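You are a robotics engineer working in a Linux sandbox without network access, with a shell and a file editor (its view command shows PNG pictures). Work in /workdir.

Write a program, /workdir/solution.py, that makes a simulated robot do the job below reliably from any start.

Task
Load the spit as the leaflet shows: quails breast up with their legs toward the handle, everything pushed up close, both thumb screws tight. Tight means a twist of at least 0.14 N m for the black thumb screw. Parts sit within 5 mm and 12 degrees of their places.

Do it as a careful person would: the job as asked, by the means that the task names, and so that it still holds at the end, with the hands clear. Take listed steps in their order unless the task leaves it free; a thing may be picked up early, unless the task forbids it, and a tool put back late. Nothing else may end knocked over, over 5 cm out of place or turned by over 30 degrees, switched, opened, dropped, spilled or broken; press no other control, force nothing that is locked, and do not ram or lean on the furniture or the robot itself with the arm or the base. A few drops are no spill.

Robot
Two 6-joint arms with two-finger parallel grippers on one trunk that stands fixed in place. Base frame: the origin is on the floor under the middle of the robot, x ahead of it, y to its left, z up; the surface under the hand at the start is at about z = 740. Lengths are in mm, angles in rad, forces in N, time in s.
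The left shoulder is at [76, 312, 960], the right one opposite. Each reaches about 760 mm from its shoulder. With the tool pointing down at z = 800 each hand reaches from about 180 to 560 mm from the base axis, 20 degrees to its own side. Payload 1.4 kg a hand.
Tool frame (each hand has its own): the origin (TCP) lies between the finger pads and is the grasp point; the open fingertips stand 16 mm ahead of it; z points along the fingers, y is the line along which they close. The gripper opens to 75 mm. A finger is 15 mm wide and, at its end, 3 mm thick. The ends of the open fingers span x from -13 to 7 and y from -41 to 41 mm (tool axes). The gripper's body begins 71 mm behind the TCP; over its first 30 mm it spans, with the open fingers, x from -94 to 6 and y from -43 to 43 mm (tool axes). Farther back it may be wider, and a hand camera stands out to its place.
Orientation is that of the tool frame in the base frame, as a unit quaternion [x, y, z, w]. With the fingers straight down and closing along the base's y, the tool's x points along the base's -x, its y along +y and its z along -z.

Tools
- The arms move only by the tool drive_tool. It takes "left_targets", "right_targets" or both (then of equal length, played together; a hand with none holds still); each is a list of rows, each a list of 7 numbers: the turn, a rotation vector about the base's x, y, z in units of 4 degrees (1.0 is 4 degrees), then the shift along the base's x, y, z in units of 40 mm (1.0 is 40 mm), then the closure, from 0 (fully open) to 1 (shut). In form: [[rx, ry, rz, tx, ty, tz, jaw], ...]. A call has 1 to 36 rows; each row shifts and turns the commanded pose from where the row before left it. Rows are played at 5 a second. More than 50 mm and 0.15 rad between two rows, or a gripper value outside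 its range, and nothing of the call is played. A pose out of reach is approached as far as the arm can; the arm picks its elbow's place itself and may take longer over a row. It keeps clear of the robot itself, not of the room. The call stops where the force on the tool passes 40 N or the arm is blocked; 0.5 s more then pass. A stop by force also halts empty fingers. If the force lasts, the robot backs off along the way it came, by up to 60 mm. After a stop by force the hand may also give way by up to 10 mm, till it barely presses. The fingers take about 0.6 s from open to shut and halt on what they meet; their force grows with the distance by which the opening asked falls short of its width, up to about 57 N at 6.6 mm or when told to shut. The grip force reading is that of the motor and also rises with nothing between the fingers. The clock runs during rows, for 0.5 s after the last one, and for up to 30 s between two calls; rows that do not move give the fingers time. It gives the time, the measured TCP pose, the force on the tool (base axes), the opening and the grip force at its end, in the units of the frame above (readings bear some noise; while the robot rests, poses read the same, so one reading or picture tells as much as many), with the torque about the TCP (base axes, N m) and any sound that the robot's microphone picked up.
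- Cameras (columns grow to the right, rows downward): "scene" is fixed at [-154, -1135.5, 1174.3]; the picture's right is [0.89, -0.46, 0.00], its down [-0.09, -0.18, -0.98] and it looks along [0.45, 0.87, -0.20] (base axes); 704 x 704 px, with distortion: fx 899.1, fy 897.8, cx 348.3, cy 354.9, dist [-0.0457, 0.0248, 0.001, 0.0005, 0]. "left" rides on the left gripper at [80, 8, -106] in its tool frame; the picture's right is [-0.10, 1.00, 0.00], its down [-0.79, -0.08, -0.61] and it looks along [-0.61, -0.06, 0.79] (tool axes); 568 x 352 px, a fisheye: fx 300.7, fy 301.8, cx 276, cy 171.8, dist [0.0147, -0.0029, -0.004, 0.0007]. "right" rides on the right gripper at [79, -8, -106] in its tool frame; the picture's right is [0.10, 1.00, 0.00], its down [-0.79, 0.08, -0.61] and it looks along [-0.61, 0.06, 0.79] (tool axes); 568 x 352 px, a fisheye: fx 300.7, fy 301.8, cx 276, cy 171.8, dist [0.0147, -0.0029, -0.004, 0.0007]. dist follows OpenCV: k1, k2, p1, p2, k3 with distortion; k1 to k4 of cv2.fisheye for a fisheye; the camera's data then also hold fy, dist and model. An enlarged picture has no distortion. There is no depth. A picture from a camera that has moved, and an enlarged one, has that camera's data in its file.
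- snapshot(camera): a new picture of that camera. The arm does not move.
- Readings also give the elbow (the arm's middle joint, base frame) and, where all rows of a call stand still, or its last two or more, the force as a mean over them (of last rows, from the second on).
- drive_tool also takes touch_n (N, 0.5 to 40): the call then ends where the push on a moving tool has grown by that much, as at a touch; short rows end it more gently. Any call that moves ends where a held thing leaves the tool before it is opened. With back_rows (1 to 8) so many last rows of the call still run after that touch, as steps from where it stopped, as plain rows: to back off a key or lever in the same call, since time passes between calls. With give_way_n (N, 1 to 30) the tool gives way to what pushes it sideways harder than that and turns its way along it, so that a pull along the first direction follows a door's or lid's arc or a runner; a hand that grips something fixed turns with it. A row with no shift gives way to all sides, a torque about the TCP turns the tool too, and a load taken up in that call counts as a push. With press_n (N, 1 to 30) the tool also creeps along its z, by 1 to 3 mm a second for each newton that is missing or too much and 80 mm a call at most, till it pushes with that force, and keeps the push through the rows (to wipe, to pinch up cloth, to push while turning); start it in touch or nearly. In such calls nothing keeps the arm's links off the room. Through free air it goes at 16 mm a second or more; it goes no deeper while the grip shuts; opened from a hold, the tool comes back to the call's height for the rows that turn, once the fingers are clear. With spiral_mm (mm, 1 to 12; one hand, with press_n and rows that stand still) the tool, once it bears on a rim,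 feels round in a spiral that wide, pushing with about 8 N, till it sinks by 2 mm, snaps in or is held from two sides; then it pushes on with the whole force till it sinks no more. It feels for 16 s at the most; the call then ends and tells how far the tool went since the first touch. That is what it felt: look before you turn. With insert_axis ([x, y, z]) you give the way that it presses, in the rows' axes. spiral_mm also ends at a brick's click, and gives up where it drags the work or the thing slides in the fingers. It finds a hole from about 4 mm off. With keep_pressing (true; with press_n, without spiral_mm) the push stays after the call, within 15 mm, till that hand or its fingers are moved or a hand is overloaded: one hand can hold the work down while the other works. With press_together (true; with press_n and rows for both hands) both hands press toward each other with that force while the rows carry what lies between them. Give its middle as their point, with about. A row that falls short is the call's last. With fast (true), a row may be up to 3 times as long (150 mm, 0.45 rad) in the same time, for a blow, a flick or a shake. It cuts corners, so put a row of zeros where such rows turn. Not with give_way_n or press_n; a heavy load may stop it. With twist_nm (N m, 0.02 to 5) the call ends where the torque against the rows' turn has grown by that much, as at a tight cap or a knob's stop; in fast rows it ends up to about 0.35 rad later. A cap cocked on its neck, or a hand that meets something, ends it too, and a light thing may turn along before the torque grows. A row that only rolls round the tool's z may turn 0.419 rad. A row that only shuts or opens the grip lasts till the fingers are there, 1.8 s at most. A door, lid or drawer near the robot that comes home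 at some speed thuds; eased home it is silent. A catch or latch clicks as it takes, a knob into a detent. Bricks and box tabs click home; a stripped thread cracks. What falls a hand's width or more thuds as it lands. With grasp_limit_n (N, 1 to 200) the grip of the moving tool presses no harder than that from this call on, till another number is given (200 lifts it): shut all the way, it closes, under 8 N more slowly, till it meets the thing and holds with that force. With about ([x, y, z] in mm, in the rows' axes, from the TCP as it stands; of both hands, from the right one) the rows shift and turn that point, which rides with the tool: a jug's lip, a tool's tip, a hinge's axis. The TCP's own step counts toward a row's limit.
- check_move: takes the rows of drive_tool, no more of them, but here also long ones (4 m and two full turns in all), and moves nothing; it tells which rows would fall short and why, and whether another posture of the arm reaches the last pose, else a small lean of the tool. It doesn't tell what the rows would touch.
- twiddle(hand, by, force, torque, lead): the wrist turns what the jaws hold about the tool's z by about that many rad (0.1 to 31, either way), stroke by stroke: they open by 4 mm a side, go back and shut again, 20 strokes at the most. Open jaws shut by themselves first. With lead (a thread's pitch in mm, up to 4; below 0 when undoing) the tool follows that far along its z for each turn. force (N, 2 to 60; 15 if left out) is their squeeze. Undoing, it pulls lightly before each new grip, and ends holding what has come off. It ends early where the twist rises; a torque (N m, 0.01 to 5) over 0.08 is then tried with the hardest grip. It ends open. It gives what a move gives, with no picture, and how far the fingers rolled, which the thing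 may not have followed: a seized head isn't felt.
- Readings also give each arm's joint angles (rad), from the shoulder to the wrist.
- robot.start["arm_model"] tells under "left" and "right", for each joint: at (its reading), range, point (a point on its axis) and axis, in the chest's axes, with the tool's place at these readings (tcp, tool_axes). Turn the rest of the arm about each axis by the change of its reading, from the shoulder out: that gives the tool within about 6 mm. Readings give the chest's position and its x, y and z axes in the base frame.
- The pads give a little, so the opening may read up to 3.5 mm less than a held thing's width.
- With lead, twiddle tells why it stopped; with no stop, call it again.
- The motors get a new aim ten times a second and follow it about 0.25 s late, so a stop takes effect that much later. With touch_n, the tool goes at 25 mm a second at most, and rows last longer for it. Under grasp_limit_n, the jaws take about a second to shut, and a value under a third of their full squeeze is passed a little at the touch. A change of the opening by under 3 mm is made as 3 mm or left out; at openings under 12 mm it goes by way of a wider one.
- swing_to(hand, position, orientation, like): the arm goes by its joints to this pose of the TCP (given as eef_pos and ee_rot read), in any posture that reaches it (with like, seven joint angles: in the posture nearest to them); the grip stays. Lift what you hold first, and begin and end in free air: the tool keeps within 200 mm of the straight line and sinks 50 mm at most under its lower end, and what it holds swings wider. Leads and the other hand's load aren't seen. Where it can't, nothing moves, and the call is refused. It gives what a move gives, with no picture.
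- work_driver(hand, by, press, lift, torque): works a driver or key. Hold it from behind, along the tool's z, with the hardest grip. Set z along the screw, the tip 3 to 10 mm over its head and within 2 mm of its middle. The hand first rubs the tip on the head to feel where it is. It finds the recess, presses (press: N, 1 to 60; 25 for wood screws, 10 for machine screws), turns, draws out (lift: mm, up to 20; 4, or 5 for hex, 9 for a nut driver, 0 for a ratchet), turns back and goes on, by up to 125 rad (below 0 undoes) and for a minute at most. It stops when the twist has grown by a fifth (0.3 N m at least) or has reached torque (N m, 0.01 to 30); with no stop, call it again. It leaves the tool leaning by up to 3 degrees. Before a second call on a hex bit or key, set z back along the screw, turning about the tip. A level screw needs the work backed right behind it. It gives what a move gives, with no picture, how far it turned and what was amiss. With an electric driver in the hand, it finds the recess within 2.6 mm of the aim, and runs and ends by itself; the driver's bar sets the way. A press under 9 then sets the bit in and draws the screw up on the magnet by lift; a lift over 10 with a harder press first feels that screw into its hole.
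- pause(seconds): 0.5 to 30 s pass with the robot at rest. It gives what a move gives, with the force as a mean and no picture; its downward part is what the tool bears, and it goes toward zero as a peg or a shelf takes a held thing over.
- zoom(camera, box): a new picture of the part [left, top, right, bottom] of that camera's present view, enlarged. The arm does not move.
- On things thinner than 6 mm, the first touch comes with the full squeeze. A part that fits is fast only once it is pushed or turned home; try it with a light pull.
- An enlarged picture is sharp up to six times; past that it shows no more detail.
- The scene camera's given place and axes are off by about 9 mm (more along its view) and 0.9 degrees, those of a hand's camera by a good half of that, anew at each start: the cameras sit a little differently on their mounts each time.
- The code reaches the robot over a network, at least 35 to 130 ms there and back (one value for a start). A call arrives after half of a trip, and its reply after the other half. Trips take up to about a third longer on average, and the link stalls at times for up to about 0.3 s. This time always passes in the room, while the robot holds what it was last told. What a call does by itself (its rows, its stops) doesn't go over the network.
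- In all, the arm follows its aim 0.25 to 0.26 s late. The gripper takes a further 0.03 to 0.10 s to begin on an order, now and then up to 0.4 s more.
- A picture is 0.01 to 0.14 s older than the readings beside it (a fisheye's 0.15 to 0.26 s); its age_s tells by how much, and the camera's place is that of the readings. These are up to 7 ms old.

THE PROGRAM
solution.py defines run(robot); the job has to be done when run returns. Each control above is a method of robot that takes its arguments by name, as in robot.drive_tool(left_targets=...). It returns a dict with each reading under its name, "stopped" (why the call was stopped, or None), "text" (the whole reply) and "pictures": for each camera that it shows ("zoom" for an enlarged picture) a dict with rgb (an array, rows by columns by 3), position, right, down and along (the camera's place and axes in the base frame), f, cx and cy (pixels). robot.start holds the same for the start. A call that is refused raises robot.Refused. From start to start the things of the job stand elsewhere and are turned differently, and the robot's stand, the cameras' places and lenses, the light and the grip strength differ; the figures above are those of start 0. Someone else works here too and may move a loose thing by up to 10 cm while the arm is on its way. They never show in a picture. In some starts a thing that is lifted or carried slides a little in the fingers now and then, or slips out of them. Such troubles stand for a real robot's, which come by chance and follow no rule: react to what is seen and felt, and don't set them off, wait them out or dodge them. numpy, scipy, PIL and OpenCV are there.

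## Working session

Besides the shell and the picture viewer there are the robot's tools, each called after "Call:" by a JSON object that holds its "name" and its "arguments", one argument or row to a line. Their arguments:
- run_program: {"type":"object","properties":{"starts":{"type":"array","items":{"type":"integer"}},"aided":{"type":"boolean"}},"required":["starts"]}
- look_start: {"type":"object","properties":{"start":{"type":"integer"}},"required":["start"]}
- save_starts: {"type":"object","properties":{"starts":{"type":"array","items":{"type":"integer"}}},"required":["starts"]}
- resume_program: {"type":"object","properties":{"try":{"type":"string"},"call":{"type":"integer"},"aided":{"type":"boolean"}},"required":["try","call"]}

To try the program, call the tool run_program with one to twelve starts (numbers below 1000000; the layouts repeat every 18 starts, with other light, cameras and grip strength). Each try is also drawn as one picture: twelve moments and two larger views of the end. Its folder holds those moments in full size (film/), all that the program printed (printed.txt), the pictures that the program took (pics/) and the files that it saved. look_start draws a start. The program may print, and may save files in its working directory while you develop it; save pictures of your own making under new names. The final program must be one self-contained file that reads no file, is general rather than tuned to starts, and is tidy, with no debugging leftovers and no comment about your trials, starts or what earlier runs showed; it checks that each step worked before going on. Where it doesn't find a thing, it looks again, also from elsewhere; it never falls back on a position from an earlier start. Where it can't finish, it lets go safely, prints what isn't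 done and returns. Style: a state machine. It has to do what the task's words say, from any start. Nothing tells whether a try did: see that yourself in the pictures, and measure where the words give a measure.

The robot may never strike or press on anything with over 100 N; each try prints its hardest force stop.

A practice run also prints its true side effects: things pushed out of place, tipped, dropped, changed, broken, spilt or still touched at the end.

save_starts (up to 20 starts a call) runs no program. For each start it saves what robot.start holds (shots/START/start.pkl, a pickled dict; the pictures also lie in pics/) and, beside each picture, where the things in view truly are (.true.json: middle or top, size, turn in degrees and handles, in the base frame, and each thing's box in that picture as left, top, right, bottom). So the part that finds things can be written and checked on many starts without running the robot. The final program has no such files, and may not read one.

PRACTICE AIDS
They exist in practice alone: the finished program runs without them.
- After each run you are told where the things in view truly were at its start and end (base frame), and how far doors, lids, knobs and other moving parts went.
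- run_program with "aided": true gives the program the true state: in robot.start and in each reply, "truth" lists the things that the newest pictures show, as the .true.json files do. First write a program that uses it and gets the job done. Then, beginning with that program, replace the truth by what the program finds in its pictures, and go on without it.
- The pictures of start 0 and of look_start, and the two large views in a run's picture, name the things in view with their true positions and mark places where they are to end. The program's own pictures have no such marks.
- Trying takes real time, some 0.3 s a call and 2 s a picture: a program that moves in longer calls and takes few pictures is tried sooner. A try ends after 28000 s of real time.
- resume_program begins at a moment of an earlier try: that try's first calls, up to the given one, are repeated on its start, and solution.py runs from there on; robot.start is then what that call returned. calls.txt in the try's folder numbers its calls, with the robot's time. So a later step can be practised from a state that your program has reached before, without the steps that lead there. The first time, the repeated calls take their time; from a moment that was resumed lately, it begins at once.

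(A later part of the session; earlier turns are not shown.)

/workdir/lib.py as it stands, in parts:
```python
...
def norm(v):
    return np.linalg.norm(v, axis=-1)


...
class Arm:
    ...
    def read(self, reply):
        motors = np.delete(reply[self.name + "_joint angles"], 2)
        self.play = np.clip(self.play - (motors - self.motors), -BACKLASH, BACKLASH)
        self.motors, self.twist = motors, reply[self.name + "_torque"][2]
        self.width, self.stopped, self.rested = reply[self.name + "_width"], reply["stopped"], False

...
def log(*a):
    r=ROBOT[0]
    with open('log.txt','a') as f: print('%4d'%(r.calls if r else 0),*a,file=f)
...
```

```bash
cd /workdir && cat > t56.py <<'E'
import glob,re,sys,numpy as np
np.set_printoptions(precision=1,suppress=True)
for d in sorted(glob.glob('runs/%s_*'%sys.argv[1])):
    L=open(d+'/log.txt').read().split('\n'); out=[]
    print(d[5:])
    for i,l in enumerate(L):
        if ' azimuth ' in l: rim=None
        if 'let_go screw' in l and out and out[-1][-1] not in '*|': out[-1]+='*'
        if '  boss ' in l:
            b,t,tool=(np.array(x.split(),float) for x in re.findall(r'\[([^\]]*)\]',l))
            f=L[i-1].split()[4]
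            if rim is None: rim=b[2]; out.append('\n  %s|'%f); continue
            z=[re.findall(r'TRUE \[.*, (\d+)\]',m)[0] for m in L[i-4:i] if 'check_hold' in m][-1]
            away=(t-tool)*[1,1,0]; away/=np.linalg.norm(away)
            out.append('%s:d%.1f/v%.1f/a%.1f/c%.1f'%(z[1:],rim-t[2],b[2]-t[2],(b-t)@away,(b-t)@np.cross([0,0,1],away)))
    print(' '.join(out)[1:])
E
python3 t56.py 050
```

```text
050_start20
  0.41| 61:d-1.5/v-0.6/a-2.0/c3.0 60:d-0.9/v1.2/a-0.3/c0.5 61:d-1.8/v-0.1/a-5.8/c3.3 61:d-2.4/v-0.1/a-2.8/c-0.2 61:d-2.0/v-0.1/a-3.0/c4.9 61:d-1.7/v-0.6/a-1.6/c1.5 61:d-1.3/v-0.3/a1.0/c1.6 60:d-0.6/v1.7/a-1.6/c-0.2 61:d-1.1/v-0.3/a-1.3/c3.3 54:d4.5/v6.7/a-6.4/c6.1 
  0.54| 57:d3.0/v3.9/a0.3/c-0.1* 
  0.42| 61:d1.5/v0.4/a-0.2/c-0.7 61:d1.0/v0.2/a4.5/c-0.4 61:d0.8/v0.6/a0.4/c-0.5 61:d0.8/v0.6/a0.5/c-2.2 61:d1.2/v0.3/a3.1/c1.2 61:d0.8/v0.2/a3.0/c-3.9 56:d5.5/v5.2/a9.0/c-2.0 61:d1.0/v0.2/a3.6/c-3.7 61:d0.4/v0.3/a3.0/c0.4 57:d5.5/v4.5/a-1.2/c0.3*
050_start22
  0.60| 61:d-1.5/v0.3/a-6.6/c0.4 60:d-0.1/v3.7/a-4.4/c0.3 61:d-1.3/v1.3/a-8.5/c2.2 61:d-0.9/v1.3/a-4.7/c-2.9 61:d-0.9/v1.6/a-6.2/c1.5 61:d-0.6/v1.6/a-7.4/c-2.2 60:d0.0/v2.3/a-3.3/c0.4 61:d-1.6/v0.5/a-2.9/c-3.0 61:d-1.3/v0.0/a-3.6/c2.1 56:d3.9/v5.0/a-8.9/c-0.6 
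  0.66| 57:d3.3/v3.8/a0.9/c1.7* 
  0.53| 60:d-0.7/v2.3/a-2.6/c-1.7 57:d3.2/v5.2/a-3.4/c-0.1*
050_start23
  0.64| 68:d-6.2/v-5.2/a-4.3/c-0.7 68:d-6.1/v-4.9/a-2.6/c-0.5 61:d1.7/v1.1/a-3.3/c0.4 63:d-0.5/v-1.1/a-0.5/c-0.9 61:d2.4/v1.5/a-2.6/c3.1* 
  0.60| 57:d6.9/v5.2/a-4.7/c0.1*
050_start24
  0.55| 61:d-1.8/v0.0/a-5.3/c0.5 61:d-1.8/v0.1/a-4.3/c0.8 61:d-1.9/v0.5/a-8.0/c-0.8 61:d-1.6/v-0.1/a-6.1/c-0.6 61:d-1.4/v0.1/a-8.3/c2.3 61:d-2.2/v1.3/a-8.0/c1.6 60:d-2.1/v0.5/a-3.4/c1.5 57:d2.0/v3.9/a-2.1/c0.1* 
  0.57| 61:d-0.6/v-0.7/a-4.0/c0.9 60:d0.8/v1.3/a-1.5/c-0.4 61:d-1.2/v-0.9/a-2.6/c-0.8 61:d-0.9/v0.2/a-5.2/c-2.9* 
  0.59| 57:d3.6/v3.8/a1.1/c0.5*
050_start26
  0.62| 61:d0.6/v0.2/a-0.3/c1.5 57:d4.1/v3.3/a2.4/c-0.4* 
  0.40| 61:d3.8/v6.1/a1.0/c-2.3 61:d2.1/v1.2/a1.6/c-1.5 61:d3.5/v2.7/a-7.9/c-2.7 61:d0.7/v-0.2/a-8.7/c-5.6 61:d1.4/v0.0/a-7.2/c-0.3 61:d-0.3/v-0.9/a-9.4/c-3.9 55:d6.2/v5.8/a-2.3/c-2.5* 
  0.43| 61:d3.0/v8.2/a2.6/c-1.3* 
  0.44| 61:d3.5/v1.7/a-2.3/c-1.3* 
  0.32| 60:d5.3/v3.2/a-3.3/c0.1*
050_start28
  0.46| 57:d3.9/v3.8/a-0.9/c-0.1* 
  0.41| 
  0.72| 
  0.46| 
  0.31| 
  0.62| 56:d4.9/v3.9/a3.9/c-0.9* 
  0.40| 57:d5.1/v3.9/a-0.8/c0.1*
050_start29
  0.63| 61:d-0.2/v0.1/a-4.6/c1.5 60:d-0.3/v1.0/a-1.3/c0.4 61:d-0.7/v0.3/a-7.6/c-0.4 61:d-0.5/v1.7/a-6.2/c-1.6 61:d-0.7/v0.7/a-5.5/c1.1 61:d-0.6/v1.4/a-4.3/c-0.8 57:d1.4/v2.4/a-7.0/c0.3 61:d-1.9/v-0.6/a-12.8/c-2.8 61:d-1.8/v-1.4/a-9.1/c-0.4 60:d-2.3/v-0.8/a-16.0/c-1.3 
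  0.50| 55:d5.3/v5.2/a2.8/c1.4* 
  0.56| 61:d-1.1/v0.2/a-5.4/c0.3 57:d3.0/v3.7/a-0.0/c-0.1* 
  0.60| 57:d4.5/v3.8/a1.1/c0.2*
050_start30
  0.65| 57:d5.5/v3.9/a0.6/c-0.2* 
  0.52| 57:d6.2/v6.0/a-3.4/c6.9 57:d6.9/v6.7/a-1.4/c0.6*
050_start31
  0.55| 61:d-1.9/v-0.6/a-3.7/c2.3 61:d-2.1/v-0.9/a-1.7/c-2.0 61:d-1.3/v-0.7/a-4.2/c2.0 61:d-1.7/v-0.6/a-4.1/c-1.3 61:d-1.2/v-0.7/a-3.9/c3.6 61:d-1.9/v-0.7/a-3.5/c0.8 57:d2.1/v3.2/a2.6/c-0.4*
050_start34
  0.60| 60:d-0.5/v1.7/a-3.6/c0.8 59:d0.3/v1.7/a-1.7/c0.4 61:d-0.3/v1.3/a-5.5/c-0.9 61:d-0.8/v0.5/a-5.8/c0.7 61:d-1.0/v0.3/a-4.7/c2.9 61:d-0.4/v0.2/a-5.0/c-0.5 57:d3.3/v3.6/a-0.2/c-0.1* 
  0.53| 57:d3.3/v4.8/a-2.7/c-0.2*
050_start35
  0.42| 57:d3.3/v3.9/a-0.3/c0.1* 
  0.52| 61:d0.3/v-0.8/a-1.2/c2.4 57:d3.7/v3.4/a1.3/c0.2*
050_start45
  0.40| 57:d3.9/v4.2/a-1.8/c0.4* 
  0.58| 57:d4.3/v4.3/a-2.4/c0.1*
```

```bash
cd /workdir && cat mj.py mp.py; grep -n "STATE set_screw\|STATE turn_screw" runs/050_start26/log.txt runs/050_start28/log.txt runs/050_start29/log.txt runs/050_start20/log.txt; ./S 050 26 1640 1900 170 "not black\|settle miss"
```

```text
import cv2,sys,glob,numpy as np
ims=[]
for a in sys.argv[1:]:
    run,*calls=a.split(':')
    for c in calls:
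        for f in sorted(glob.glob(f'/workdir/runs/{run}/f{int(c):04d}_*.jpg')):
            im=cv2.imread(f)
            for k in range(im.shape[1]//400):
                t=im[:,400*k:400*k+400].copy(); cv2.putText(t,f'{run[-3:]} {c}',(5,20),0,.6,(0,255,255),2); ims.append(t)
n=4; ims+=[ims[0]*0]*(-len(ims)%n)
cv2.imwrite('/workdir/v/a.png',np.vstack([np.hstack(ims[i:i+n]) for i in range(0,len(ims),n)]))
import cv2,sys,glob,os,numpy as np
def raw(run):
    folder='/workdir/runs/'+run
    pics=sorted(glob.glob(folder+'/pics/*.png'),key=lambda f:int(os.path.basename(f).split('_')[0])); pics=[f for f in pics if not os.path.basename(f).startswith('000')]
    calls=[int(l.split()[0]) for l in open(folder+'/calls.txt') if 'zoom' in l or 'snapshot' in l]; return dict(zip(calls[::-1],pics[::-1]))
if __name__=='__main__':
    ims=[]; S=int(os.environ.get('S',450))
    for a in sys.argv[1:]:
        run,*calls=a.split(':'); m=raw(run)
        for c in calls:
            c=max(k for k in m if k<=int(c)); im=cv2.imread(m[c]); h,w=im.shape[:2]
            if w>1.2*h: im=im[:,(w-h)//2:(w+h)//2]
            t=cv2.resize(im,(S,S),interpolation=cv2.INTER_AREA); cv2.putText(t,f'{run[-3:]} {c}',(5,20),0,.6,(0,255,255),2); ims.append(t)
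    n=min(len(ims),int(os.environ.get('N',4))); ims+=[ims[0]*0]*(-len(ims)%n)
    cv2.imwrite('/workdir/v/a.png',np.vstack([np.hstack(ims[i:i+n]) for i in range(0,len(ims),n)]))
runs/050_start26/log.txt:563:1205 STATE set_screw screw
runs/050_start26/log.txt:580:1249 STATE turn_screw screw
runs/050_start26/log.txt:634:1452 STATE set_screw screw
runs/050_start26/log.txt:675:1568 STATE turn_screw screw
runs/050_start26/log.txt:704:1653 STATE set_screw screw
runs/050_start26/log.txt:717:1686 STATE turn_screw screw
runs/050_start26/log.txt:836:1971 STATE set_screw screw
runs/050_start26/log.txt:849:2004 STATE turn_screw screw
runs/050_start26/log.txt:939:2132 STATE set_screw screw
runs/050_start26/log.txt:951:2161 STATE turn_screw screw
runs/050_start26/log.txt:1001:2366 STATE turn_screw screw
runs/050_start28/log.txt:585:1296 STATE set_screw screw
runs/050_start28/log.txt:598:1330 STATE turn_screw screw
runs/050_start28/log.txt:651:1530 STATE set_screw screw
runs/050_start28/log.txt:679:1611 STATE set_screw screw
runs/050_start28/log.txt:699:1665 STATE set_screw screw
runs/050_start28/log.txt:718:1713 STATE set_screw screw
runs/050_start28/log.txt:742:1776 STATE set_screw screw
runs/050_start28/log.txt:774:1871 STATE set_screw screw
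runs/050_start28/log.txt:799:1937 STATE set_screw screw
runs/050_start28/log.txt:832:2037 STATE set_screw screw
runs/050_start28/log.txt:844:2062 STATE turn_screw screw
runs/050_start28/log.txt:931:2323 STATE set_screw screw
runs/050_start28/log.txt:944:2356 STATE turn_screw screw
runs/050_start29/log.txt:716:1439 STATE set_screw screw
runs/050_start29/log.txt:781:1615 STATE turn_screw screw
runs/050_start29/log.txt:809:1698 STATE set_screw screw
runs/050_start29/log.txt:824:1735 STATE turn_screw screw
runs/050_start29/log.txt:882:1933 STATE set_screw screw
runs/050_start29/log.txt:893:1959 STATE turn_screw screw
runs/050_start20/log.txt:519:1143 STATE set_screw screw
runs/050_start20/log.txt:580:1326 STATE turn_screw screw
runs/050_start20/log.txt:618:1484 STATE turn_screw screw
runs/050_start20/log.txt:668:1640 STATE set_screw screw
runs/050_start20/log.txt:722:1805 STATE turn_screw screw
runs/050_start20/log.txt:771:2023 STATE turn_screw screw
runs/050_start20/log.txt:799:2103 STATE turn_screw screw
1643   last_look screw 0.82 [434.5 80.1 752.8] y-89.9 r[0.1 0.5 2.1] d[1.6 -2.1 -0.5] TRUE [439, 68, 753] y0 t90
1649   took left screw 24.2 [-5.0 0.0 9.8] x[51.1 0.0 26.0] z[26.0 0.0 -51.1]
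1652   check_hold screw 0.60 [433.4 81.3 772.8] y-90.6 r[0.1 1.2 -0.7] d[-1.4 0.4 0.4] TRUE [435, 68, 771] y0 t90
1653 STATE set_screw screw
1653   azimuth (np.float64(0.27467804346783964), np.float64(-0.7853981633974483))
1662   find_boss end fork 0.43 [534.7 -24.5 819.1] y89.9 r[-0.1 -0.0 0.5] d[1.3 0.9 -2.5] TRUE [541, -12, 824] y89 t0
1662   boss [533.9 -24.4 840.1] tip [536.9 -24.3 859.0] tool [531.3 -17.2 896.6]
1663   check_hold screw 0.58 [536.6 -24.6 893.0] y-93.1 r[0.0 -0.0 0.1] d[-0.0 0.4 -0.1] TRUE [542, -25, 880] y-164 t1
1675   slide left 6.1/8.5 r[-0.5 -0.2 -0.4] d[0.4 -1.3 0.6] 24.2
1680   slide left 1.4/3.6 r[-0.2 -0.3 0.0] d[0.5 -0.4 0.6] 24.2
1682   check_hold screw 0.60 [534.8 -26.3 871.1] y-51.9 r[0.0 0.1 -0.0] d[-0.1 0.0 -0.1] TRUE [541, -26, 861] y-164 t2
1682   find_boss end fork 0.38 [536.5 -29.6 824.3] y89.2 r[0.0 -0.0 -0.2] d[-3.9 -1.2 2.5] TRUE [541, -12, 824] y90 t0
1682   boss [535.7 -29.5 845.3] tip [535.2 -26.7 837.1] tool [529.4 -18.8 874.4]
1682   let_go screw [366.4 -0.7 49.3] x[0.5 0.6 -57.3] z[-40.5 -40.5 -0.8]
1685 !! drive_tool {'heard': 'thud'}
1686 STATE turn_screw screw
1697   measure_screw screw 0.20 [535.0 -29.9 866.2] y-104.5 r[0.0 -1.0 0.3] d[6.2 2.5 -1.8] TRUE [629, -148, 753] y-6 t90
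1697   measure_screw screw 0.18 [535.2 -29.9 865.8] y-143.1 r[-0.0 -1.2 0.5] d[6.6 2.3 -2.0] TRUE [629, -148, 753] y-6 t90
1697 TROUBLE Missing the screw does not stand in its boss 'turn_screw', 'measure_screw']
1698 STATE recover screw
1707   measure_screw screw 0.29 [534.5 -14.3 866.0] y-6.4 r[-0.0 0.5 -1.4] d[6.2 -8.1 9.6] TRUE [629, -148, 753] y-6 t90
1707   measure_screw screw 0.22 [535.2 -14.7 866.4] y-86.9 r[0.0 1.2 2.0] d[5.8 -8.3 8.8] TRUE [629, -148, 753] y-6 t90
1707 TROUBLE Missing the screw does not stand in its boss 'recover', 'measure_screw']
1722   identify 3 [568.0 102.0] 1 0.00 screw [571.3 104.4 756.7] x[57.2 1.2 -2.1] z[2.1 0.0 57.3] TRUE [540, 304, 852] y-104 t0
1722   identify 3 [580.0 20.0] 1 0.00 screw [573.5 33.0 759.0] x[57.2 3.5 0.9] z[-0.9 -0.0 57.3] TRUE [629, -148, 753] y-6 t90
1722   identify 3 [580.0 -26.0] 1 0.00 screw [571.9 -31.5 757.5] x[57.1 0.7 -4.6] z[4.6 0.0 57.1] TRUE [629, -148, 753] y-6 t90
1722   identify 3 [390.0 -20.0] 1 0.00 screw [392.4 -20.9 755.5] x[57.2 3.7 -0.6] z[0.6 0.0 57.3] TRUE [629, -148, 753] y-6 t90
1722   identify 3 [392.0 -54.0] 1 0.00 screw [409.3 -61.1 745.8] x[-57.2 -3.3 -0.1] z[-0.1 -0.0 57.3] TRUE [629, -148, 753] y-6 t90
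1722   identify 3 [570.0 80.0] 1 0.00 screw [571.7 67.6 753.2] x[57.3 -0.1 -1.2] z[1.2 -0.0 57.3] TRUE [629, -148, 753] y-6 t90
1722   identify 3 [394.0 -88.0] 1 0.00 screw [409.9 -78.3 756.9] x[-57.2 -3.1 -0.2] z[-0.2 -0.0 57.3] TRUE [629, -148, 753] y-6 t90
1722   identify 3 [570.0 40.0] 1 0.00 screw [572.8 43.6 759.6] x[57.3 1.8 0.6] z[-0.6 -0.0 57.3] TRUE [629, -148, 753] y-6 t90
1733   identify 3 [568.0 102.0] 1 0.00 screw [572.8 99.1 766.1] x[-0.1 57.3 0.0] z[0.0 -0.0 57.3] TRUE [540, 304, 852] y-104 t0
1742   identify 3 [580.0 20.0] 1 0.00 screw [583.8 26.9 755.4] x[57.1 -0.1 4.3] z[-4.3 0.0 57.1] TRUE [629, -148, 753] y-6 t90
1752   identify 3 [580.0 -26.0] 1 0.00 screw [573.9 -8.3 759.8] x[57.0 3.4 -4.4] z[4.4 0.1 57.1] TRUE [629, -148, 753] y-6 t90
1761   identify 3 [390.0 -20.0] 1 0.00 screw [396.0 -15.3 745.2] x[-0.8 57.3 0.3] z[-0.0 -0.3 57.3] TRUE [629, -148, 753] y-6 t90
1771   identify 3 [392.0 -54.0] 1 0.00 screw [399.5 -37.6 745.7] x[2.2 -57.3 0.6] z[-0.0 0.6 57.3] TRUE [629, -148, 753] y-6 t90
1780   identify 3 [394.0 -88.0] 1 0.00 screw [410.1 -97.9 744.7] x[-1.3 -57.3 -1.0] z[-0.0 -1.0 57.3] TRUE [629, -148, 753] y-6 t90
1781 STATE search screw
1790   measure_screw screw 0.20 [538.9 -17.7 873.0] y5.5 r[-0.0 0.6 -0.1] d[-2.5 -7.9 -5.3] TRUE [629, -148, 753] y-6 t90
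1790   measure_screw screw 0.20 [539.7 -16.7 871.8] y-111.2 r[0.0 -0.5 1.4] d[-1.4 -8.8 -6.1] TRUE [629, -148, 753] y-6 t90
1790 TROUBLE Missing the screw does not stand in its boss 'search', 'measure_screw']
1882   identify 7 [626.0 -136.0] 1 0.55 screw [626.7 -136.4 751.9] x[-3.4 -57.2 -1.1] z[0.0 -1.1 57.3] TRUE [629, -148, 753] y-6 t90
1882   identify 3 [578.0 434.0] 1 0.34 screw [579.4 427.2 744.9] x[57.1 -5.2 -0.4] z[0.4 -0.0 57.3] TRUE [540, 304, 852] y-104 t0
1892   identify 3 [626.7 -136.4] 1 0.64 screw [625.7 -135.7 752.0] x[-5.4 -57.0 -0.3] z[-0.0 -0.3 57.3] TRUE [629, -148, 753] y-6 t90
1893 STATE clear screw
1893 STATE fetch screw
1899   observe screw 0.82 [626.5 -135.7 750.7] y-95.6 r[-0.0 -0.3 -0.2] d[-0.1 0.8 -1.3] TRUE [629, -148, 753] y-6 t90
1899   transfer right c1.8 [1.2 -3.6 13.6] x[55.9 3.3 -12.3] z[-12.7 14.3 -54.0] to [435.0 45.0 752.3] x[-0.0 -57.3 0.0] z[0.0 0.0 57.3] 0.3s
```

```bash
cd /workdir && ./S 050 28 1530 1700 170 "not black\|settle miss\|identify" | head -40; python3 mj.py 050_start26:1662:1682 050_start28:$(grep "find_boss" runs/050_start28/log.txt | awk '$1>1500{print $1}' | head -4 | tr '\n' ':' | sed 's/:$//')
```

```text
1530 STATE set_screw screw
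1530   azimuth (np.float64(0.2847054414319969), np.float64(-0.7853981633974483))
1539   find_boss end fork 0.26 [533.7 -123.6 818.5] y86.7 r[-0.4 -0.0 0.1] d[1.7 2.0 -2.6] TRUE [541, -111, 824] y89 t0
1539 TROUBLE Trouble the end fork's boss is not seen ['set_screw', '<genexpr>', 'insert', 'hover', 'find_boss']
1540 STATE recover screw
1550   slide left 17.6/19.0 r[-0.2 -0.2 0.0] d[0.4 -0.5 0.0] 23.4
1550   let_go screw [231.7 -132.3 -69.9] x[-29.9 48.9 -0.8] z[-0.7 0.5 57.3]
1564   observe screw 0.67 [404.1 10.3 750.9] y31.8 r[-0.0 -0.3 0.9] d[0.3 0.7 -1.4] TRUE [420, 15, 752] y-58 t90
1565 STATE clear screw
1565 STATE fetch screw
1571   observe screw 0.79 [404.2 10.2 750.1] y31.3 r[0.0 0.2 -0.5] d[-0.0 -0.2 -0.8] TRUE [420, 15, 752] y-58 t90
1571   transfer left c0.6 [-2.0 -0.0 9.5] x[57.3 0.0 -0.1] z[-0.1 -0.0 -57.3] to [400.0 10.0 752.3] x[28.7 49.6 0.0] z[0.0 0.0 57.3] 0.2s
1575   last_look screw 0.79 [404.5 9.8 749.7] y31.5 r[-0.1 0.4 0.2] d[0.1 -0.5 -0.4] TRUE [420, 15, 752] y-58 t90
1582   took left screw 23.4 [-2.0 -0.0 9.5] x[57.3 0.0 -0.1] z[-0.1 -0.0 -57.3]
1587   slide left 8.6/9.0 r[-0.1 -0.0 -0.0] d[-0.3 -0.1 0.0] 23.4
1587   let_go screw [231.4 -136.9 -70.2] x[-49.9 28.2 0.1] z[0.1 -0.0 57.3]
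1597   observe screw 0.28 [403.4 17.5 755.9] y59.4 r[0.0 1.3 -0.6] d[8.4 0.7 3.6] TRUE [414, 25, 749] y26 t69
1601   last_look screw 0.83 [403.4 16.2 752.1] y60.0 r[-0.0 0.3 -0.2] d[-0.6 -0.2 -0.4] TRUE [414, 25, 749] y26 t69
1607   took left screw 23.4 [-6.4 0.0 8.9] x[46.6 0.0 33.3] z[33.3 0.0 -46.6]
1610   check_hold screw 0.71 [404.0 16.5 772.6] y60.8 r[-0.0 -1.3 0.7] d[1.5 -0.5 0.0] TRUE [415, 25, 770] y18 t70
1611 STATE set_screw screw
1611   azimuth (np.float64(0.26957086969118765), np.float64(-0.7853981633974483))
1620   find_boss end fork 0.27 [534.0 -124.1 819.2] y86.6 r[-0.0 -0.0 -0.0] d[1.2 1.7 -2.0] TRUE [541, -111, 824] y89 t0
1620 TROUBLE Trouble the end fork's boss is not seen ['set_screw', '<genexpr>', 'insert', 'hover', 'find_boss']
1621 STATE recover screw
1631   slide left 17.3/19.0 r[0.0 -0.1 0.1] d[0.1 -0.0 0.0] 23.4
1631   let_go screw [224.2 -132.7 -70.4] x[-47.5 26.0 -18.6] z[-15.7 10.1 54.2]
1645   observe screw 0.26 [414.8 16.1 757.6] y77.1 r[-4.7 -1.6 15.9] d[3.0 -9.6 5.1] TRUE [426, 24, 749] y-3 t69
1646 STATE clear screw
1646 STATE fetch screw
1652   observe screw 0.80 [421.2 13.2 753.4] y86.3 r[-0.0 0.4 -0.1] d[-1.9 0.6 0.8] TRUE [426, 24, 749] y-3 t69
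1656   last_look screw 0.82 [423.4 16.0 752.7] y86.7 r[-0.1 0.0 0.3] d[3.0 -2.0 0.3] TRUE [426, 24, 749] y-3 t69
1661   took left screw 23.4 [-5.0 0.0 9.8] x[51.1 0.0 26.0] z[26.0 0.0 -51.1]
1664   check_hold screw 0.73 [422.8 15.7 774.8] y86.9 r[0.1 1.8 0.1] d[-2.2 0.1 -1.1] TRUE [427, 26, 770] y-7 t69
1665 STATE set_screw screw
1665   azimuth (np.float64(0.2816593294256543), np.float64(-0.7853981633974483))
1674   find_boss end fork 0.27 [533.4 -122.9 819.0] y87.1 r[0.1 0.0 0.5] d[2.4 2.4 -2.2] TRUE [541, -111, 824] y89 t0
1674 TROUBLE Trouble the end fork's boss is not seen ['set_screw', '<genexpr>', 'insert', 'hover', 'find_boss']
1675 STATE recover screw
1682   slide left 17.9/19.0 r[0.0 -0.1 -0.0] d[1.1 -1.0 0.0] 23.4
```

View /workdir/v/a.png

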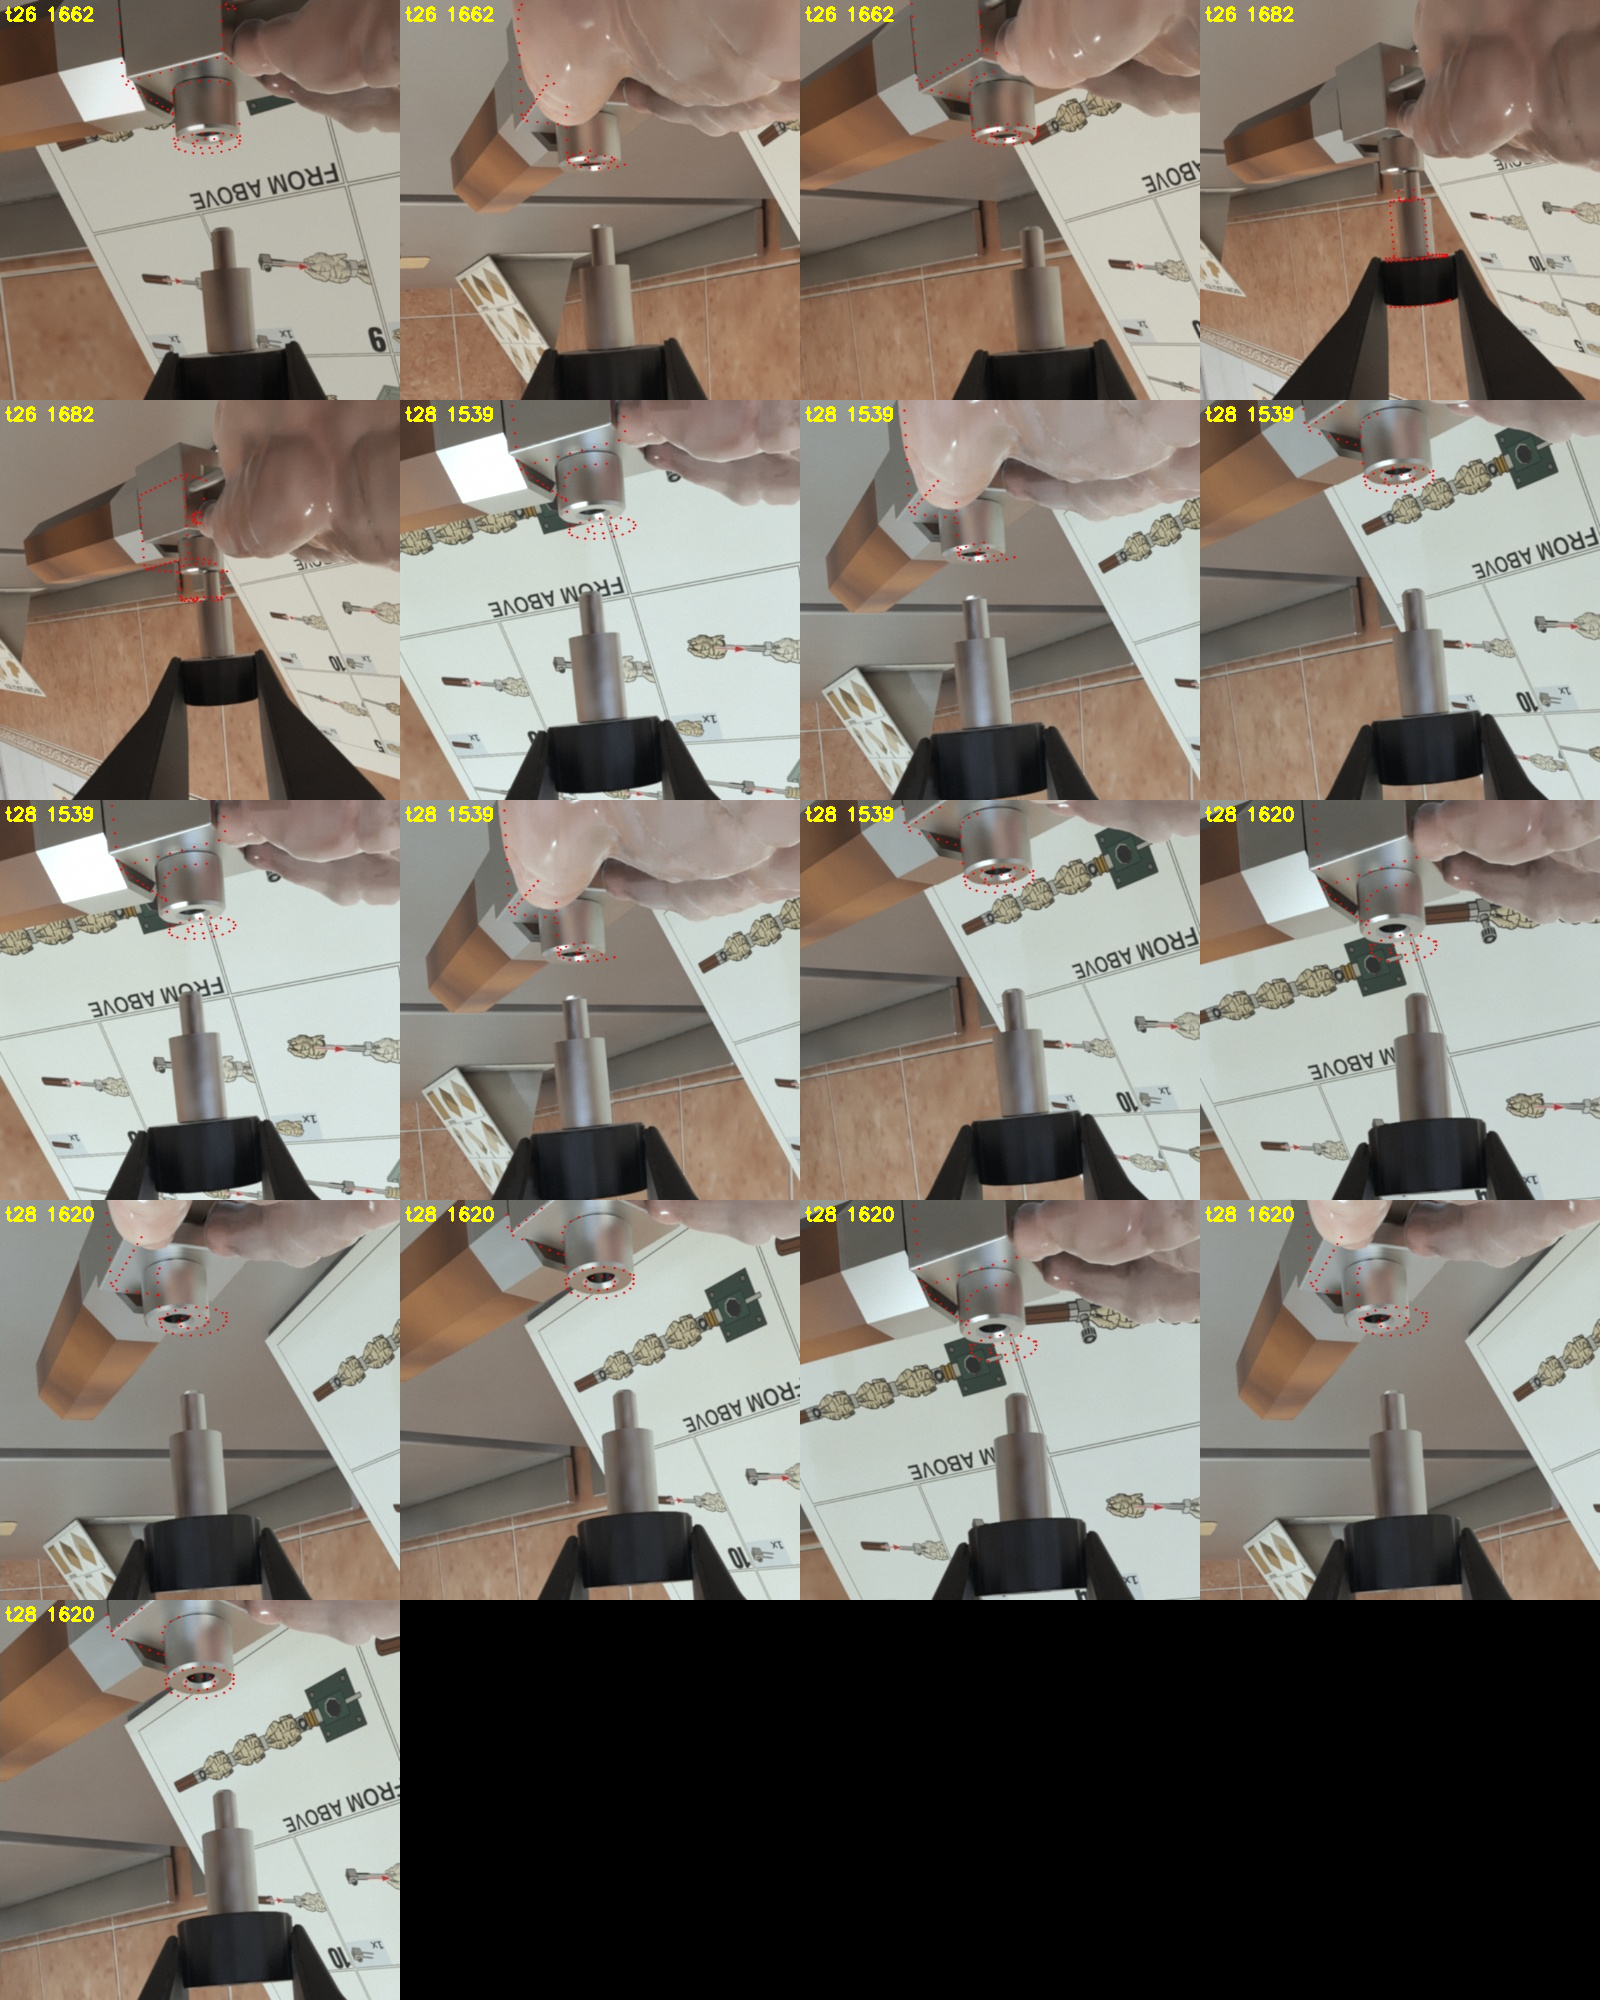

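```bash
cd /workdir && cat src/d_shapes.py | grep -v "^$" | head -210; cat src/e_fit.py
```

```text
# ---------------------------------------------------------------------------
# Shapes: stacks of convex slices, used for seeing things and for keeping clear of them
# ---------------------------------------------------------------------------
def square(x, half_y, half_z, y=0.0, z=0.0):
    """A rectangular ring across the x axis."""
    return np.array([(x, y + a * half_y, z + b * half_z) for a, b in ((1, 1), (-1, 1), (-1, -1), (1, -1))], float)
def lathe(profile, sides=20, y=0.0):
    """Rings round the x axis from pairs of place and radius."""
    angles = (np.arange(sides) + 0.5) * 2 * np.pi / sides
    return np.array([np.c_[np.full(sides, x), y + r * np.cos(angles), r * np.sin(angles)] for x, r in profile])
def upright(rings):
    """Rings round the x axis, stood up so that they run round the z axis."""
    return np.asarray(rings)[..., [1, 2, 0]]
def block(low, high):
    middle, half = (np.array(high) + low) / 2, (np.array(high) - low) / 2
    return np.array([square(x, half[1], half[2], middle[1], middle[2]) for x in (low[0], high[0])])
class Shape:
    """Solids, each a stack of rings, and marks, each a ring on a face with that face's normal."""
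    def __init__(self, solids, marks=(), spacing=2.5):
        self.slices, self.pieces, edges = [], [], []
        for rings in map(np.asarray, solids):
            middles = rings.mean(1)
            along = unit(np.cross(rings[0, 1] - rings[0, 0], rings[0, 2] - rings[0, 1]))
            along *= np.sign(along @ (middles[-1] - middles[0]))
            ahead = np.roll(rings, -1, 1)
            faces = unit(np.cross(ahead[1:] - rings[:-1], rings[1:] - ahead[:-1]))
            faces *= np.sign(((rings[1:] - middles[1:, None]) * faces).sum(-1))[..., None]
            caps = np.tile(along, (1, rings.shape[1], 1))
            layers = np.concatenate([-caps, faces, caps])
            edges += zip(*(a.reshape(-1, 3) for a in (rings, ahead, layers[:-1], layers[1:])))
            edges += zip(*(a.reshape(-1, 3) for a in (rings[:-1], rings[1:], faces, np.roll(faces, 1, 1))))
            for k, sides in enumerate(faces):
                normals = np.r_[sides, [-along, along]]
                self.pieces.append(rings[k:k + 2].reshape(-1, 3))
                self.slices.append((normals, (normals * np.r_[rings[k], middles[k:k + 2]]).sum(1)))
        for ring, normal in marks:
            edges += [(a, b, normal, normal) for a, b in zip(ring, np.roll(ring, -1, 0))]
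        start, end, one, other = (np.array(column, float) for column in zip(*edges))
        counts = np.ceil(norm(end - start) / spacing).astype(int)
        index = np.repeat(np.arange(len(counts)), counts)
        shares = np.concatenate([(np.arange(n) + 0.5) / n for n in counts])
        self.points = start[index] + (end - start)[index] * shares[:, None]
        self.tangents, self.faces = unit(end - start)[index], np.array([one[index], other[index]])
        bend = self.faces.prod(0).sum(1)
        self.sharp = (bend < 0.8) | (bend > 0.99999)
        self.corners = np.unique(np.r_[start, end], axis=0)
        self.hull = np.r_[self.corners, self.points[self.sharp]]
        self.low, self.high = self.corners.min(0), self.corners.max(0)
    def clearance(self, points, enough):
        """About how far the nearest point lies outside the shape, if that is less than enough."""
        near = points[((points > self.low - enough) & (points < self.high + enough)).all(1)]
        if not len(near):
            return enough
        return min(enough, *((near @ normals.T - levels).max(1).min() for normals, levels in self.slices))
    def hides(self, points, eye, grow=-0.3):
        """Which points lie behind the shape, as seen from eye."""
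        hidden = np.zeros(len(points), bool)
        for normals, levels in self.slices:
            outside, rate = points @ normals.T - levels - grow, (eye - points) @ normals.T
            crossing = -outside / np.where(np.abs(rate) < 1e-9, 1e-9, rate)
            hidden |= np.where(rate < 0, crossing, 0).max(1, initial=0) < np.where(rate >= 0, crossing, 1).min(1)
        return hidden
    def outline(self, eye):
        """The edge points that show from eye, and their tangents."""
        front = (self.faces * (eye - self.points)).sum(-1) > 0
        index = np.flatnonzero((front[0] != front[1]) | (self.sharp & front[0]))
        index = index[~self.hides(self.points[index], eye)]
        return self.points[index], self.tangents[index]
class Fleshy(Shape):
    """A rough solid whose outline is that of chains of balls (x, y, z, radius), mirrored in y."""
    def __init__(self, solids, chains):
        super().__init__(solids, spacing=6)
        balls = np.concatenate([np.linspace(a, b, int(norm(np.subtract(a, b)) / 2.5) + 2)
                                for chain in chains for a, b in zip(chain, chain[1:])])
        self.balls = np.unique(np.r_[balls, balls * [1, -1, 1, 1]], axis=0)
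    def outline(self, eye):
        centres, radii = self.balls[:, :3], self.balls[:, 3]
        sight = unit(centres - eye)
        counts = (radii * 3).astype(int)
        ball = np.repeat(np.arange(len(radii)), counts)
        angles = np.concatenate([np.arange(n) * 2 * np.pi / n for n in counts])[:, None]
        sideways = unit(np.cross(sight, EX + 0.3 * EY))
        outward = sideways[ball] * np.cos(angles) + np.cross(sight, sideways)[ball] * np.sin(angles)
        points = centres[ball] + outward * radii[ball, None]
        rays, limits = unit(points - eye), np.sqrt(1 - ((radii - 0.12) / norm(centres - eye)) ** 2)
        free = np.arange(len(points))
        for some in (slice(None, None, 6), slice(None)):
            free = free[~(rays[free] @ sight[some].T > limits[some]).any(1)]
        return points[free], np.cross(outward, sight[ball])[free]
def tine(start, end, y):
    return lathe([(start, 1.5), (end - np.sign(end) * 7, 1.5), (end, 0.5)], 8, y)
def hole_rims(half_length, half):
    return [(square(half_length, half, half), EX), (square(-half_length, half, half), -EX)]
def finger(side):
    return Shape([upright([square(z, (6.5 - back) / 2, thick / 2, (6.5 + back) / 2, side * thick / 2)
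                           for z, back, thick in ((16, -5, 3), (-11, -32, 8), (-33, -65, 15), (-44, -94, 21),
                                                  (-75, -94, 24))])], spacing=5)
# Parts: x runs along the hole (for a screw: toward its tip) and z is up.
BEARING = Shape([lathe([(-11.8, 16), (-6, 16), (-4, 13.5), (4, 13.5), (6, 16), (11.8, 16)], 24)], hole_rims(11.8, 6.5))
END_FORK = Shape([block((-11, -14, -11), (11, 14, 11)), upright(lathe([(11, 7), (21, 7)])),
                  tine(11, 46, 10.5), tine(11, 46, -10.5)],
                 hole_rims(11, 7) + [(upright(lathe([(21, 3.25)], 10))[0], EZ)])
DOUBLE_FORK = Shape([block((-7, -14, -11), (7, 14, 11))] +
                    [tine(7 * way, 42 * way, y) for way in (1, -1) for y in (10.5, -10.5)], hole_rims(7, 7))
SCREW = Shape([lathe([(-7, 12.3), (7, 12.3)], 24), lathe([(7, 5.5), (25, 5.5)], 16), lathe([(25, 2.5), (34, 2.5)], 10)])
HANDLE = Shape([lathe([(-50, 14.4), (-34, 14.4)], 8), lathe([(-34, 14.1), (45, 14.1), (50, 11)], 8)],
               [(square(-50, 6.5, 6.5), -EX)], spacing=4)
SOCKET = Shape([], [(square(-50, 6.2, 6.2), -EX)], spacing=0.7)
QUAIL = Fleshy([lathe([(-47, 19), (-35, 27), (22, 27), (47, 13)], 10) + 5.5 * EZ], [
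    [(-35.6, 14.5, 4.4, 7.2), (-23, 7.6, 0.8, 17.4), (0.1, 4.5, -2, 15.8), (27, 1.1, -6.8, 12.2)],           # flank
    [(-36, 9.9, 18.5, 9.2), (-24.4, 7.5, 19.9, 12.3), (-16.1, 8.7, 20.1, 11), (-8.6, 9.5, 19.3, 9.6)],       # breast
    [(-33.1, 11.6, 12.4, 9.1), (-14, 10.1, 11, 11.1)],                                                       # side
    [(10, 2.9, 12, 10.9), (20.2, 2.7, 10, 7.7)],                                                             # belly
    [(5.9, 15.6, 15.1, 11.7), (16.9, 16.1, 14.3, 8.5), (26.9, 13.3, 16, 7.1), (38.8, 9.2, 11.6, 4.1),
     (43.3, 7.5, 9.8, 4.4)],                                                                                 # leg
    [(5.8, 11.4, -7.4, 14.2), (16.2, 10.3, -4.2, 14.3)],                                                     # thigh
    [(26.9, 10.5, 0.6, 5.6), (37.5, 6.6, 2.6, 4.6)],                                                         # hip
    [(-21.9, 23.5, -3.4, 3.2), (-13.6, 24.9, -5.3, 3.9), (-25.1, 24.2, -9.7, 2.7), (-39.6, 21.7, -15.4, 3)],  # wing
    [(-33.3, 11.5, -5.7, 5.1), (-38.8, 7.1, -5.8, 2.7)],                                                     # shoulder
    [(-42.9, 5.4, -11.5, 3.8), (-42.9, 0.9, -12.9, 4.5)],                                                    # neck
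    [(30.1, 0, -7.7, 9), (40.3, 0, -10.1, 4.5)]])                                                            # tail
# Furniture. The stand's origin is the middle of its collar's face; x runs along the rod.
ROD_HEIGHT, ROD_LENGTH, POINT_LENGTH = 80.0, 448.0, 15.0
STAND = Shape([block((-89, -49.5, -ROD_HEIGHT), (0, 49.5, -70)), block((-73.5, -20.5, -70), (-14, 20.5, 21.5)),
               lathe([(-14, 13), (0, 13)]), upright(lathe([(37, 18), (49, 18)], 9)) - [44, 0, 0],
               block((-125, -4, -4), (-73.5, 4, 4))], spacing=5)
COLLAR = Shape([block((-40, -20.5, -60), (-14, 20.5, 21.5)), lathe([(-14, 13), (0, 13)]), block((0, -4, -4), (50, 4, 4))])
ROD = Shape([[square(0, 4, 4), square(ROD_LENGTH - POINT_LENGTH, 4, 4), square(ROD_LENGTH, 1, 1)]], spacing=4)
ROD_END = Shape([[square(-60, 4, 4), square(-POINT_LENGTH, 4, 4), square(0, 1, 1)]], spacing=2)
HOLDER = Shape([block((-55, -25, -9), (55, 25, 9))], spacing=6)
TRAY = Shape([block((-200, -57.5, -7), (200, 57.5, -3))] +
             [block((-200, y - 2, -3), (200, y + 2, 7)) for y in (-55.5, 55.5)] +
             [block((x - 2, -57.5, -3), (x + 2, 57.5, 7)) for x in (-198, 198)], spacing=10)
LEAFLET = Shape([[np.array([(x, 0, 0), (x, 192, 0), (x, 192, 264), (x, 136, 264)], float) for x in (-210, 210)]],
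                spacing=15)
# The robot: its base in the base frame, its hand in the tool frame.
ROBOT_BASE = Shape([block((-200, -465, 600), (160, 465, 862)), block((-200, -70, 862), (60, 70, 1400))] +
                   [block((-10, y - 65, 862), (125, y + 65, 1000)) for y in (-300, 300)], spacing=25)
FINGERS = {1: finger(1), -1: finger(-1)}
PALM = Shape([block((-94, -43, -101), (7, 43, -71)), upright(lathe([(-200, 32), (-101, 32)], 8)) - [44, 0, 0],
              block((-20, -12, -122), (75, 12, -108)), block((66, -24, -130), (102, 24, -94))], spacing=10)

# ---------------------------------------------------------------------------
# Fitting shapes to the edges in pictures
# ---------------------------------------------------------------------------
def sample(image, pixels):
    flat = np.asarray(pixels, np.float32).reshape(-1, pixels.shape[-2], 2)
    return cv2.remap(image, flat, None, cv2.INTER_LINEAR, borderMode=cv2.BORDER_REPLICATE).reshape(
        pixels.shape[:-1] + image.shape[2:])


def edges_in_view(shape, T, view):
    """The visible edge points: places, pixels and the edges' normals in the picture."""
    points, tangents = shape.outline(apply(inverse(T), view.eye))
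    points = apply(T, points)
    pixels = view.project(points)
    along = view.project(points + 0.5 * tangents @ T[:3, :3].T) - pixels
    keep = view.shows(pixels, 4) & (norm(along) > 0.12 * view.scale(T[:3, 3]))
    for thing in view.screens:
        keep[keep] = ~thing.hides(points[keep], view.eye)
    return points[keep], pixels[keep], unit(along[keep])[:, ::-1] * [1, -1]


def edge_offsets(view, pixels, normals, span):
    """For each pixel, how far along its normal the likeliest edge lies, and how clear that edge is."""
    blur = max(0.9, span / 7)
    steps = np.arange(-np.ceil(span / blur * 1.5), np.ceil(span / blur * 1.5) + 1) * blur / 1.5
    slopes = sample(view.slopes(blur), pixels[:, None] + steps[:, None] * normals[:, None]).reshape(
        len(pixels), len(steps), 2, 3)
    across = norm(np.einsum("nskc,nk->nsc", slopes, normals))
    aslant = norm(np.einsum("nskc,nk->nsc", slopes, normals[:, ::-1] * [1, -1]))
    strength = np.maximum(across - 1.5 * aslant, 0)
    before, here, after = across[:, :-2], across[:, 1:-1], across[:, 2:]
    clear = (strength ** 2 / (strength ** 2 + FAINT_EDGE ** 2))[:, 1:-1] * ((here > before) & (here >= after))
    best = (clear * (strength[:, 1:-1] + 1e-6) ** 0.25 * np.exp(-(steps[1:-1] / span) ** 2 * 1.5)).argmax(1)
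    before, here, after, clear = (a[np.arange(len(best)), best] for a in (before, here, after, clear))
    finer = np.clip((after - before) / np.maximum(4 * here - 2 * before - 2 * after, 1e-9), -0.5, 0.5)
    return steps[best + 1] + finer * blur / 1.5, clear


FAINT_EDGE = 0.012


def fit(shape, T, views, spread, spans=(3, 2.5, 1.8, 1.2, 0.8), view_slack=0.9):
    """Pose near T at which the shape's edges match the views, and the share of its edges that were found.

    spread is how far the pose may stray: turns about and shifts along the shape's axes."""
    first = T
    shifts = np.zeros((len(views), 2))
    found = 0.0
    for span in spans:
        size = 6 + shifts.size
        weights = np.r_[np.asarray(spread, float) ** -2, np.full(shifts.size, view_slack ** -2)]
        matrix = np.diag(weights)
        slope = -weights * np.r_[difference(inverse(first) @ T, np.eye(4)), shifts.ravel()]
        lines = []
        for i, view in enumerate(views):
            points, pixels, normals = edges_in_view(shape, T, view)
            if len(points) < 8:
                continue
            scale = view.scale(T[:3, 3])
            offsets, clear = edge_offsets(view, pixels + shifts[i] * scale, normals, max(span * scale, 2.0))
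            moved = np.stack([((view.project(points + axis) - pixels) * normals).sum(1) for axis in T[:3, :3].T], 1)
            rows = np.zeros((len(points), size))
            rows[:, :3], rows[:, 3:6] = np.cross(apply(inverse(T), points), moved) / scale, moved / scale
            rows[:, 6 + 2 * i:8 + 2 * i] = normals
            lines.append(np.c_[rows, offsets / scale, clear, np.full(len(points), max(0.35 * span, 0.8 / scale))])
        if not lines:
            return T, 0.0
        lines = np.concatenate(lines)
        rows, offsets, clear, noise = lines[:, :size], *lines[:, size:].T
        step = np.zeros(size)
        for _ in range(4):
            agree = clear / (1 + ((offsets - rows @ step) / noise) ** 2) ** 2
            weighted = rows.T * agree / (3 * noise) ** 2
            step = np.linalg.solve(matrix + weighted @ rows, slope + weighted @ offsets)
        T = T @ pose(turn(step[:3]), step[3:6])
        shifts += step[6:].reshape(-1, 2)
        found = np.mean(clear * (np.abs(offsets - rows @ step) < 1.5 * noise))
    return T, found


@functools.lru_cache(maxsize=14)
def edge_maps(view, shrink):
    """For eight edge directions, how near each pixel of the shrunk picture is to such an edge, less the clutter."""
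    blind = view.blind[::shrink, ::shrink]
    slopes = view.slopes(0.9 * shrink)[::shrink, ::shrink].reshape(*blind.shape, 2, 3)
    channel = (slopes ** 2).sum(2).argmax(2)
    slope = np.take_along_axis(slopes, channel[..., None, None], 3)[..., 0]
    strength, angle = cv2.cartToPolar(slope[..., 0], slope[..., 1])
    pixels = np.stack(np.meshgrid(*map(np.arange, blind.shape[::-1])), -1)
    way = np.dstack([np.cos(angle), np.sin(angle)])
    crest = (strength >= sample(strength, pixels + way)) & (strength >= sample(strength, pixels - way))
    faint = max(FAINT_EDGE * 1.3, 3.5 * float(np.median(strength)))
    clear = (crest & ~blind) * strength ** 2 / (strength ** 2 + faint ** 2)
    maps = []
    for k in range(8):
        near = clear * cv2.pow(np.cos(angle - k * np.pi / 8), 14)
        near = cv2.GaussianBlur(cv2.dilate(near, np.ones((3, 3), np.uint8)), (0, 0), 0.8)
        maps.append(np.pad(100 * (near - 0.7 * cv2.blur(near, (31, 31))), 1).round().astype(np.int8))
    return np.array(maps)


def grid(reach, step=2.0):
    """Shifts that fill a box with the given half sizes."""
    axes = [np.arange(-(r // step), r // step + 1) * step for r in reach]
    return np.stack(np.meshgrid(*axes), -1).reshape(-1, 3)


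def match(shape, T, shifts, views):
    """How well the shape's edges match the views at T, for each of the shifts."""
    total, weight = np.zeros(len(shifts)), 1e-9
    for view in views:
        _, pixels, normals = edges_in_view(shape, T, view)
        if len(pixels) < 8:
            continue
        every = len(pixels) // 90 + 1
        shrink = max(1, int(view.scale(T[:3, 3]) / 1.2))
        maps = edge_maps(view, shrink)
        moves = np.rint((view.project(T[:3, 3] + shifts) - view.project(T[:3, 3])) / shrink).clip(-999, 999).astype(int)
        _, first, back = np.unique(moves @ [1, 2048], return_index=True, return_inverse=True)
        spots, moves = np.rint(pixels[::every] / shrink).astype(np.int32) + 1, moves[first].astype(np.int32)
        bins = np.rint(np.arctan2(normals[::every, 1], normals[::every, 0]) * 8 / np.pi).astype(int) % 8
        _, height, width = maps.shape
        rows = (spots[:, 1:] + moves[:, 1]).clip(0, height - 1) + (bins[:, None] * height).astype(np.int32)
        scores = maps.take(rows * width + (spots[:, :1] + moves[:, 0]).clip(0, width - 1))
        total += scores.sum(0, dtype=np.int32)[back] * (0.01 * len(pixels) / len(spots))
        weight += len(pixels)
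    return total / weight


def search(shape, guesses, shifts, views, spread, best_of=3, **options):
    """The best fit among the guesses, each tried with all the shifts."""
    tried = []
    for T in guesses:
        scores = match(shape, T, shifts, views) - 0.001 * norm(shifts)
        tried.append((scores.max(), shifted(T, shifts[scores.argmax()])))
    tried.sort(key=lambda entry: -entry[0])
    return max((fit(shape, T, views, spread, **options) for _, T in tried[:best_of]), key=lambda result: result[1])
```

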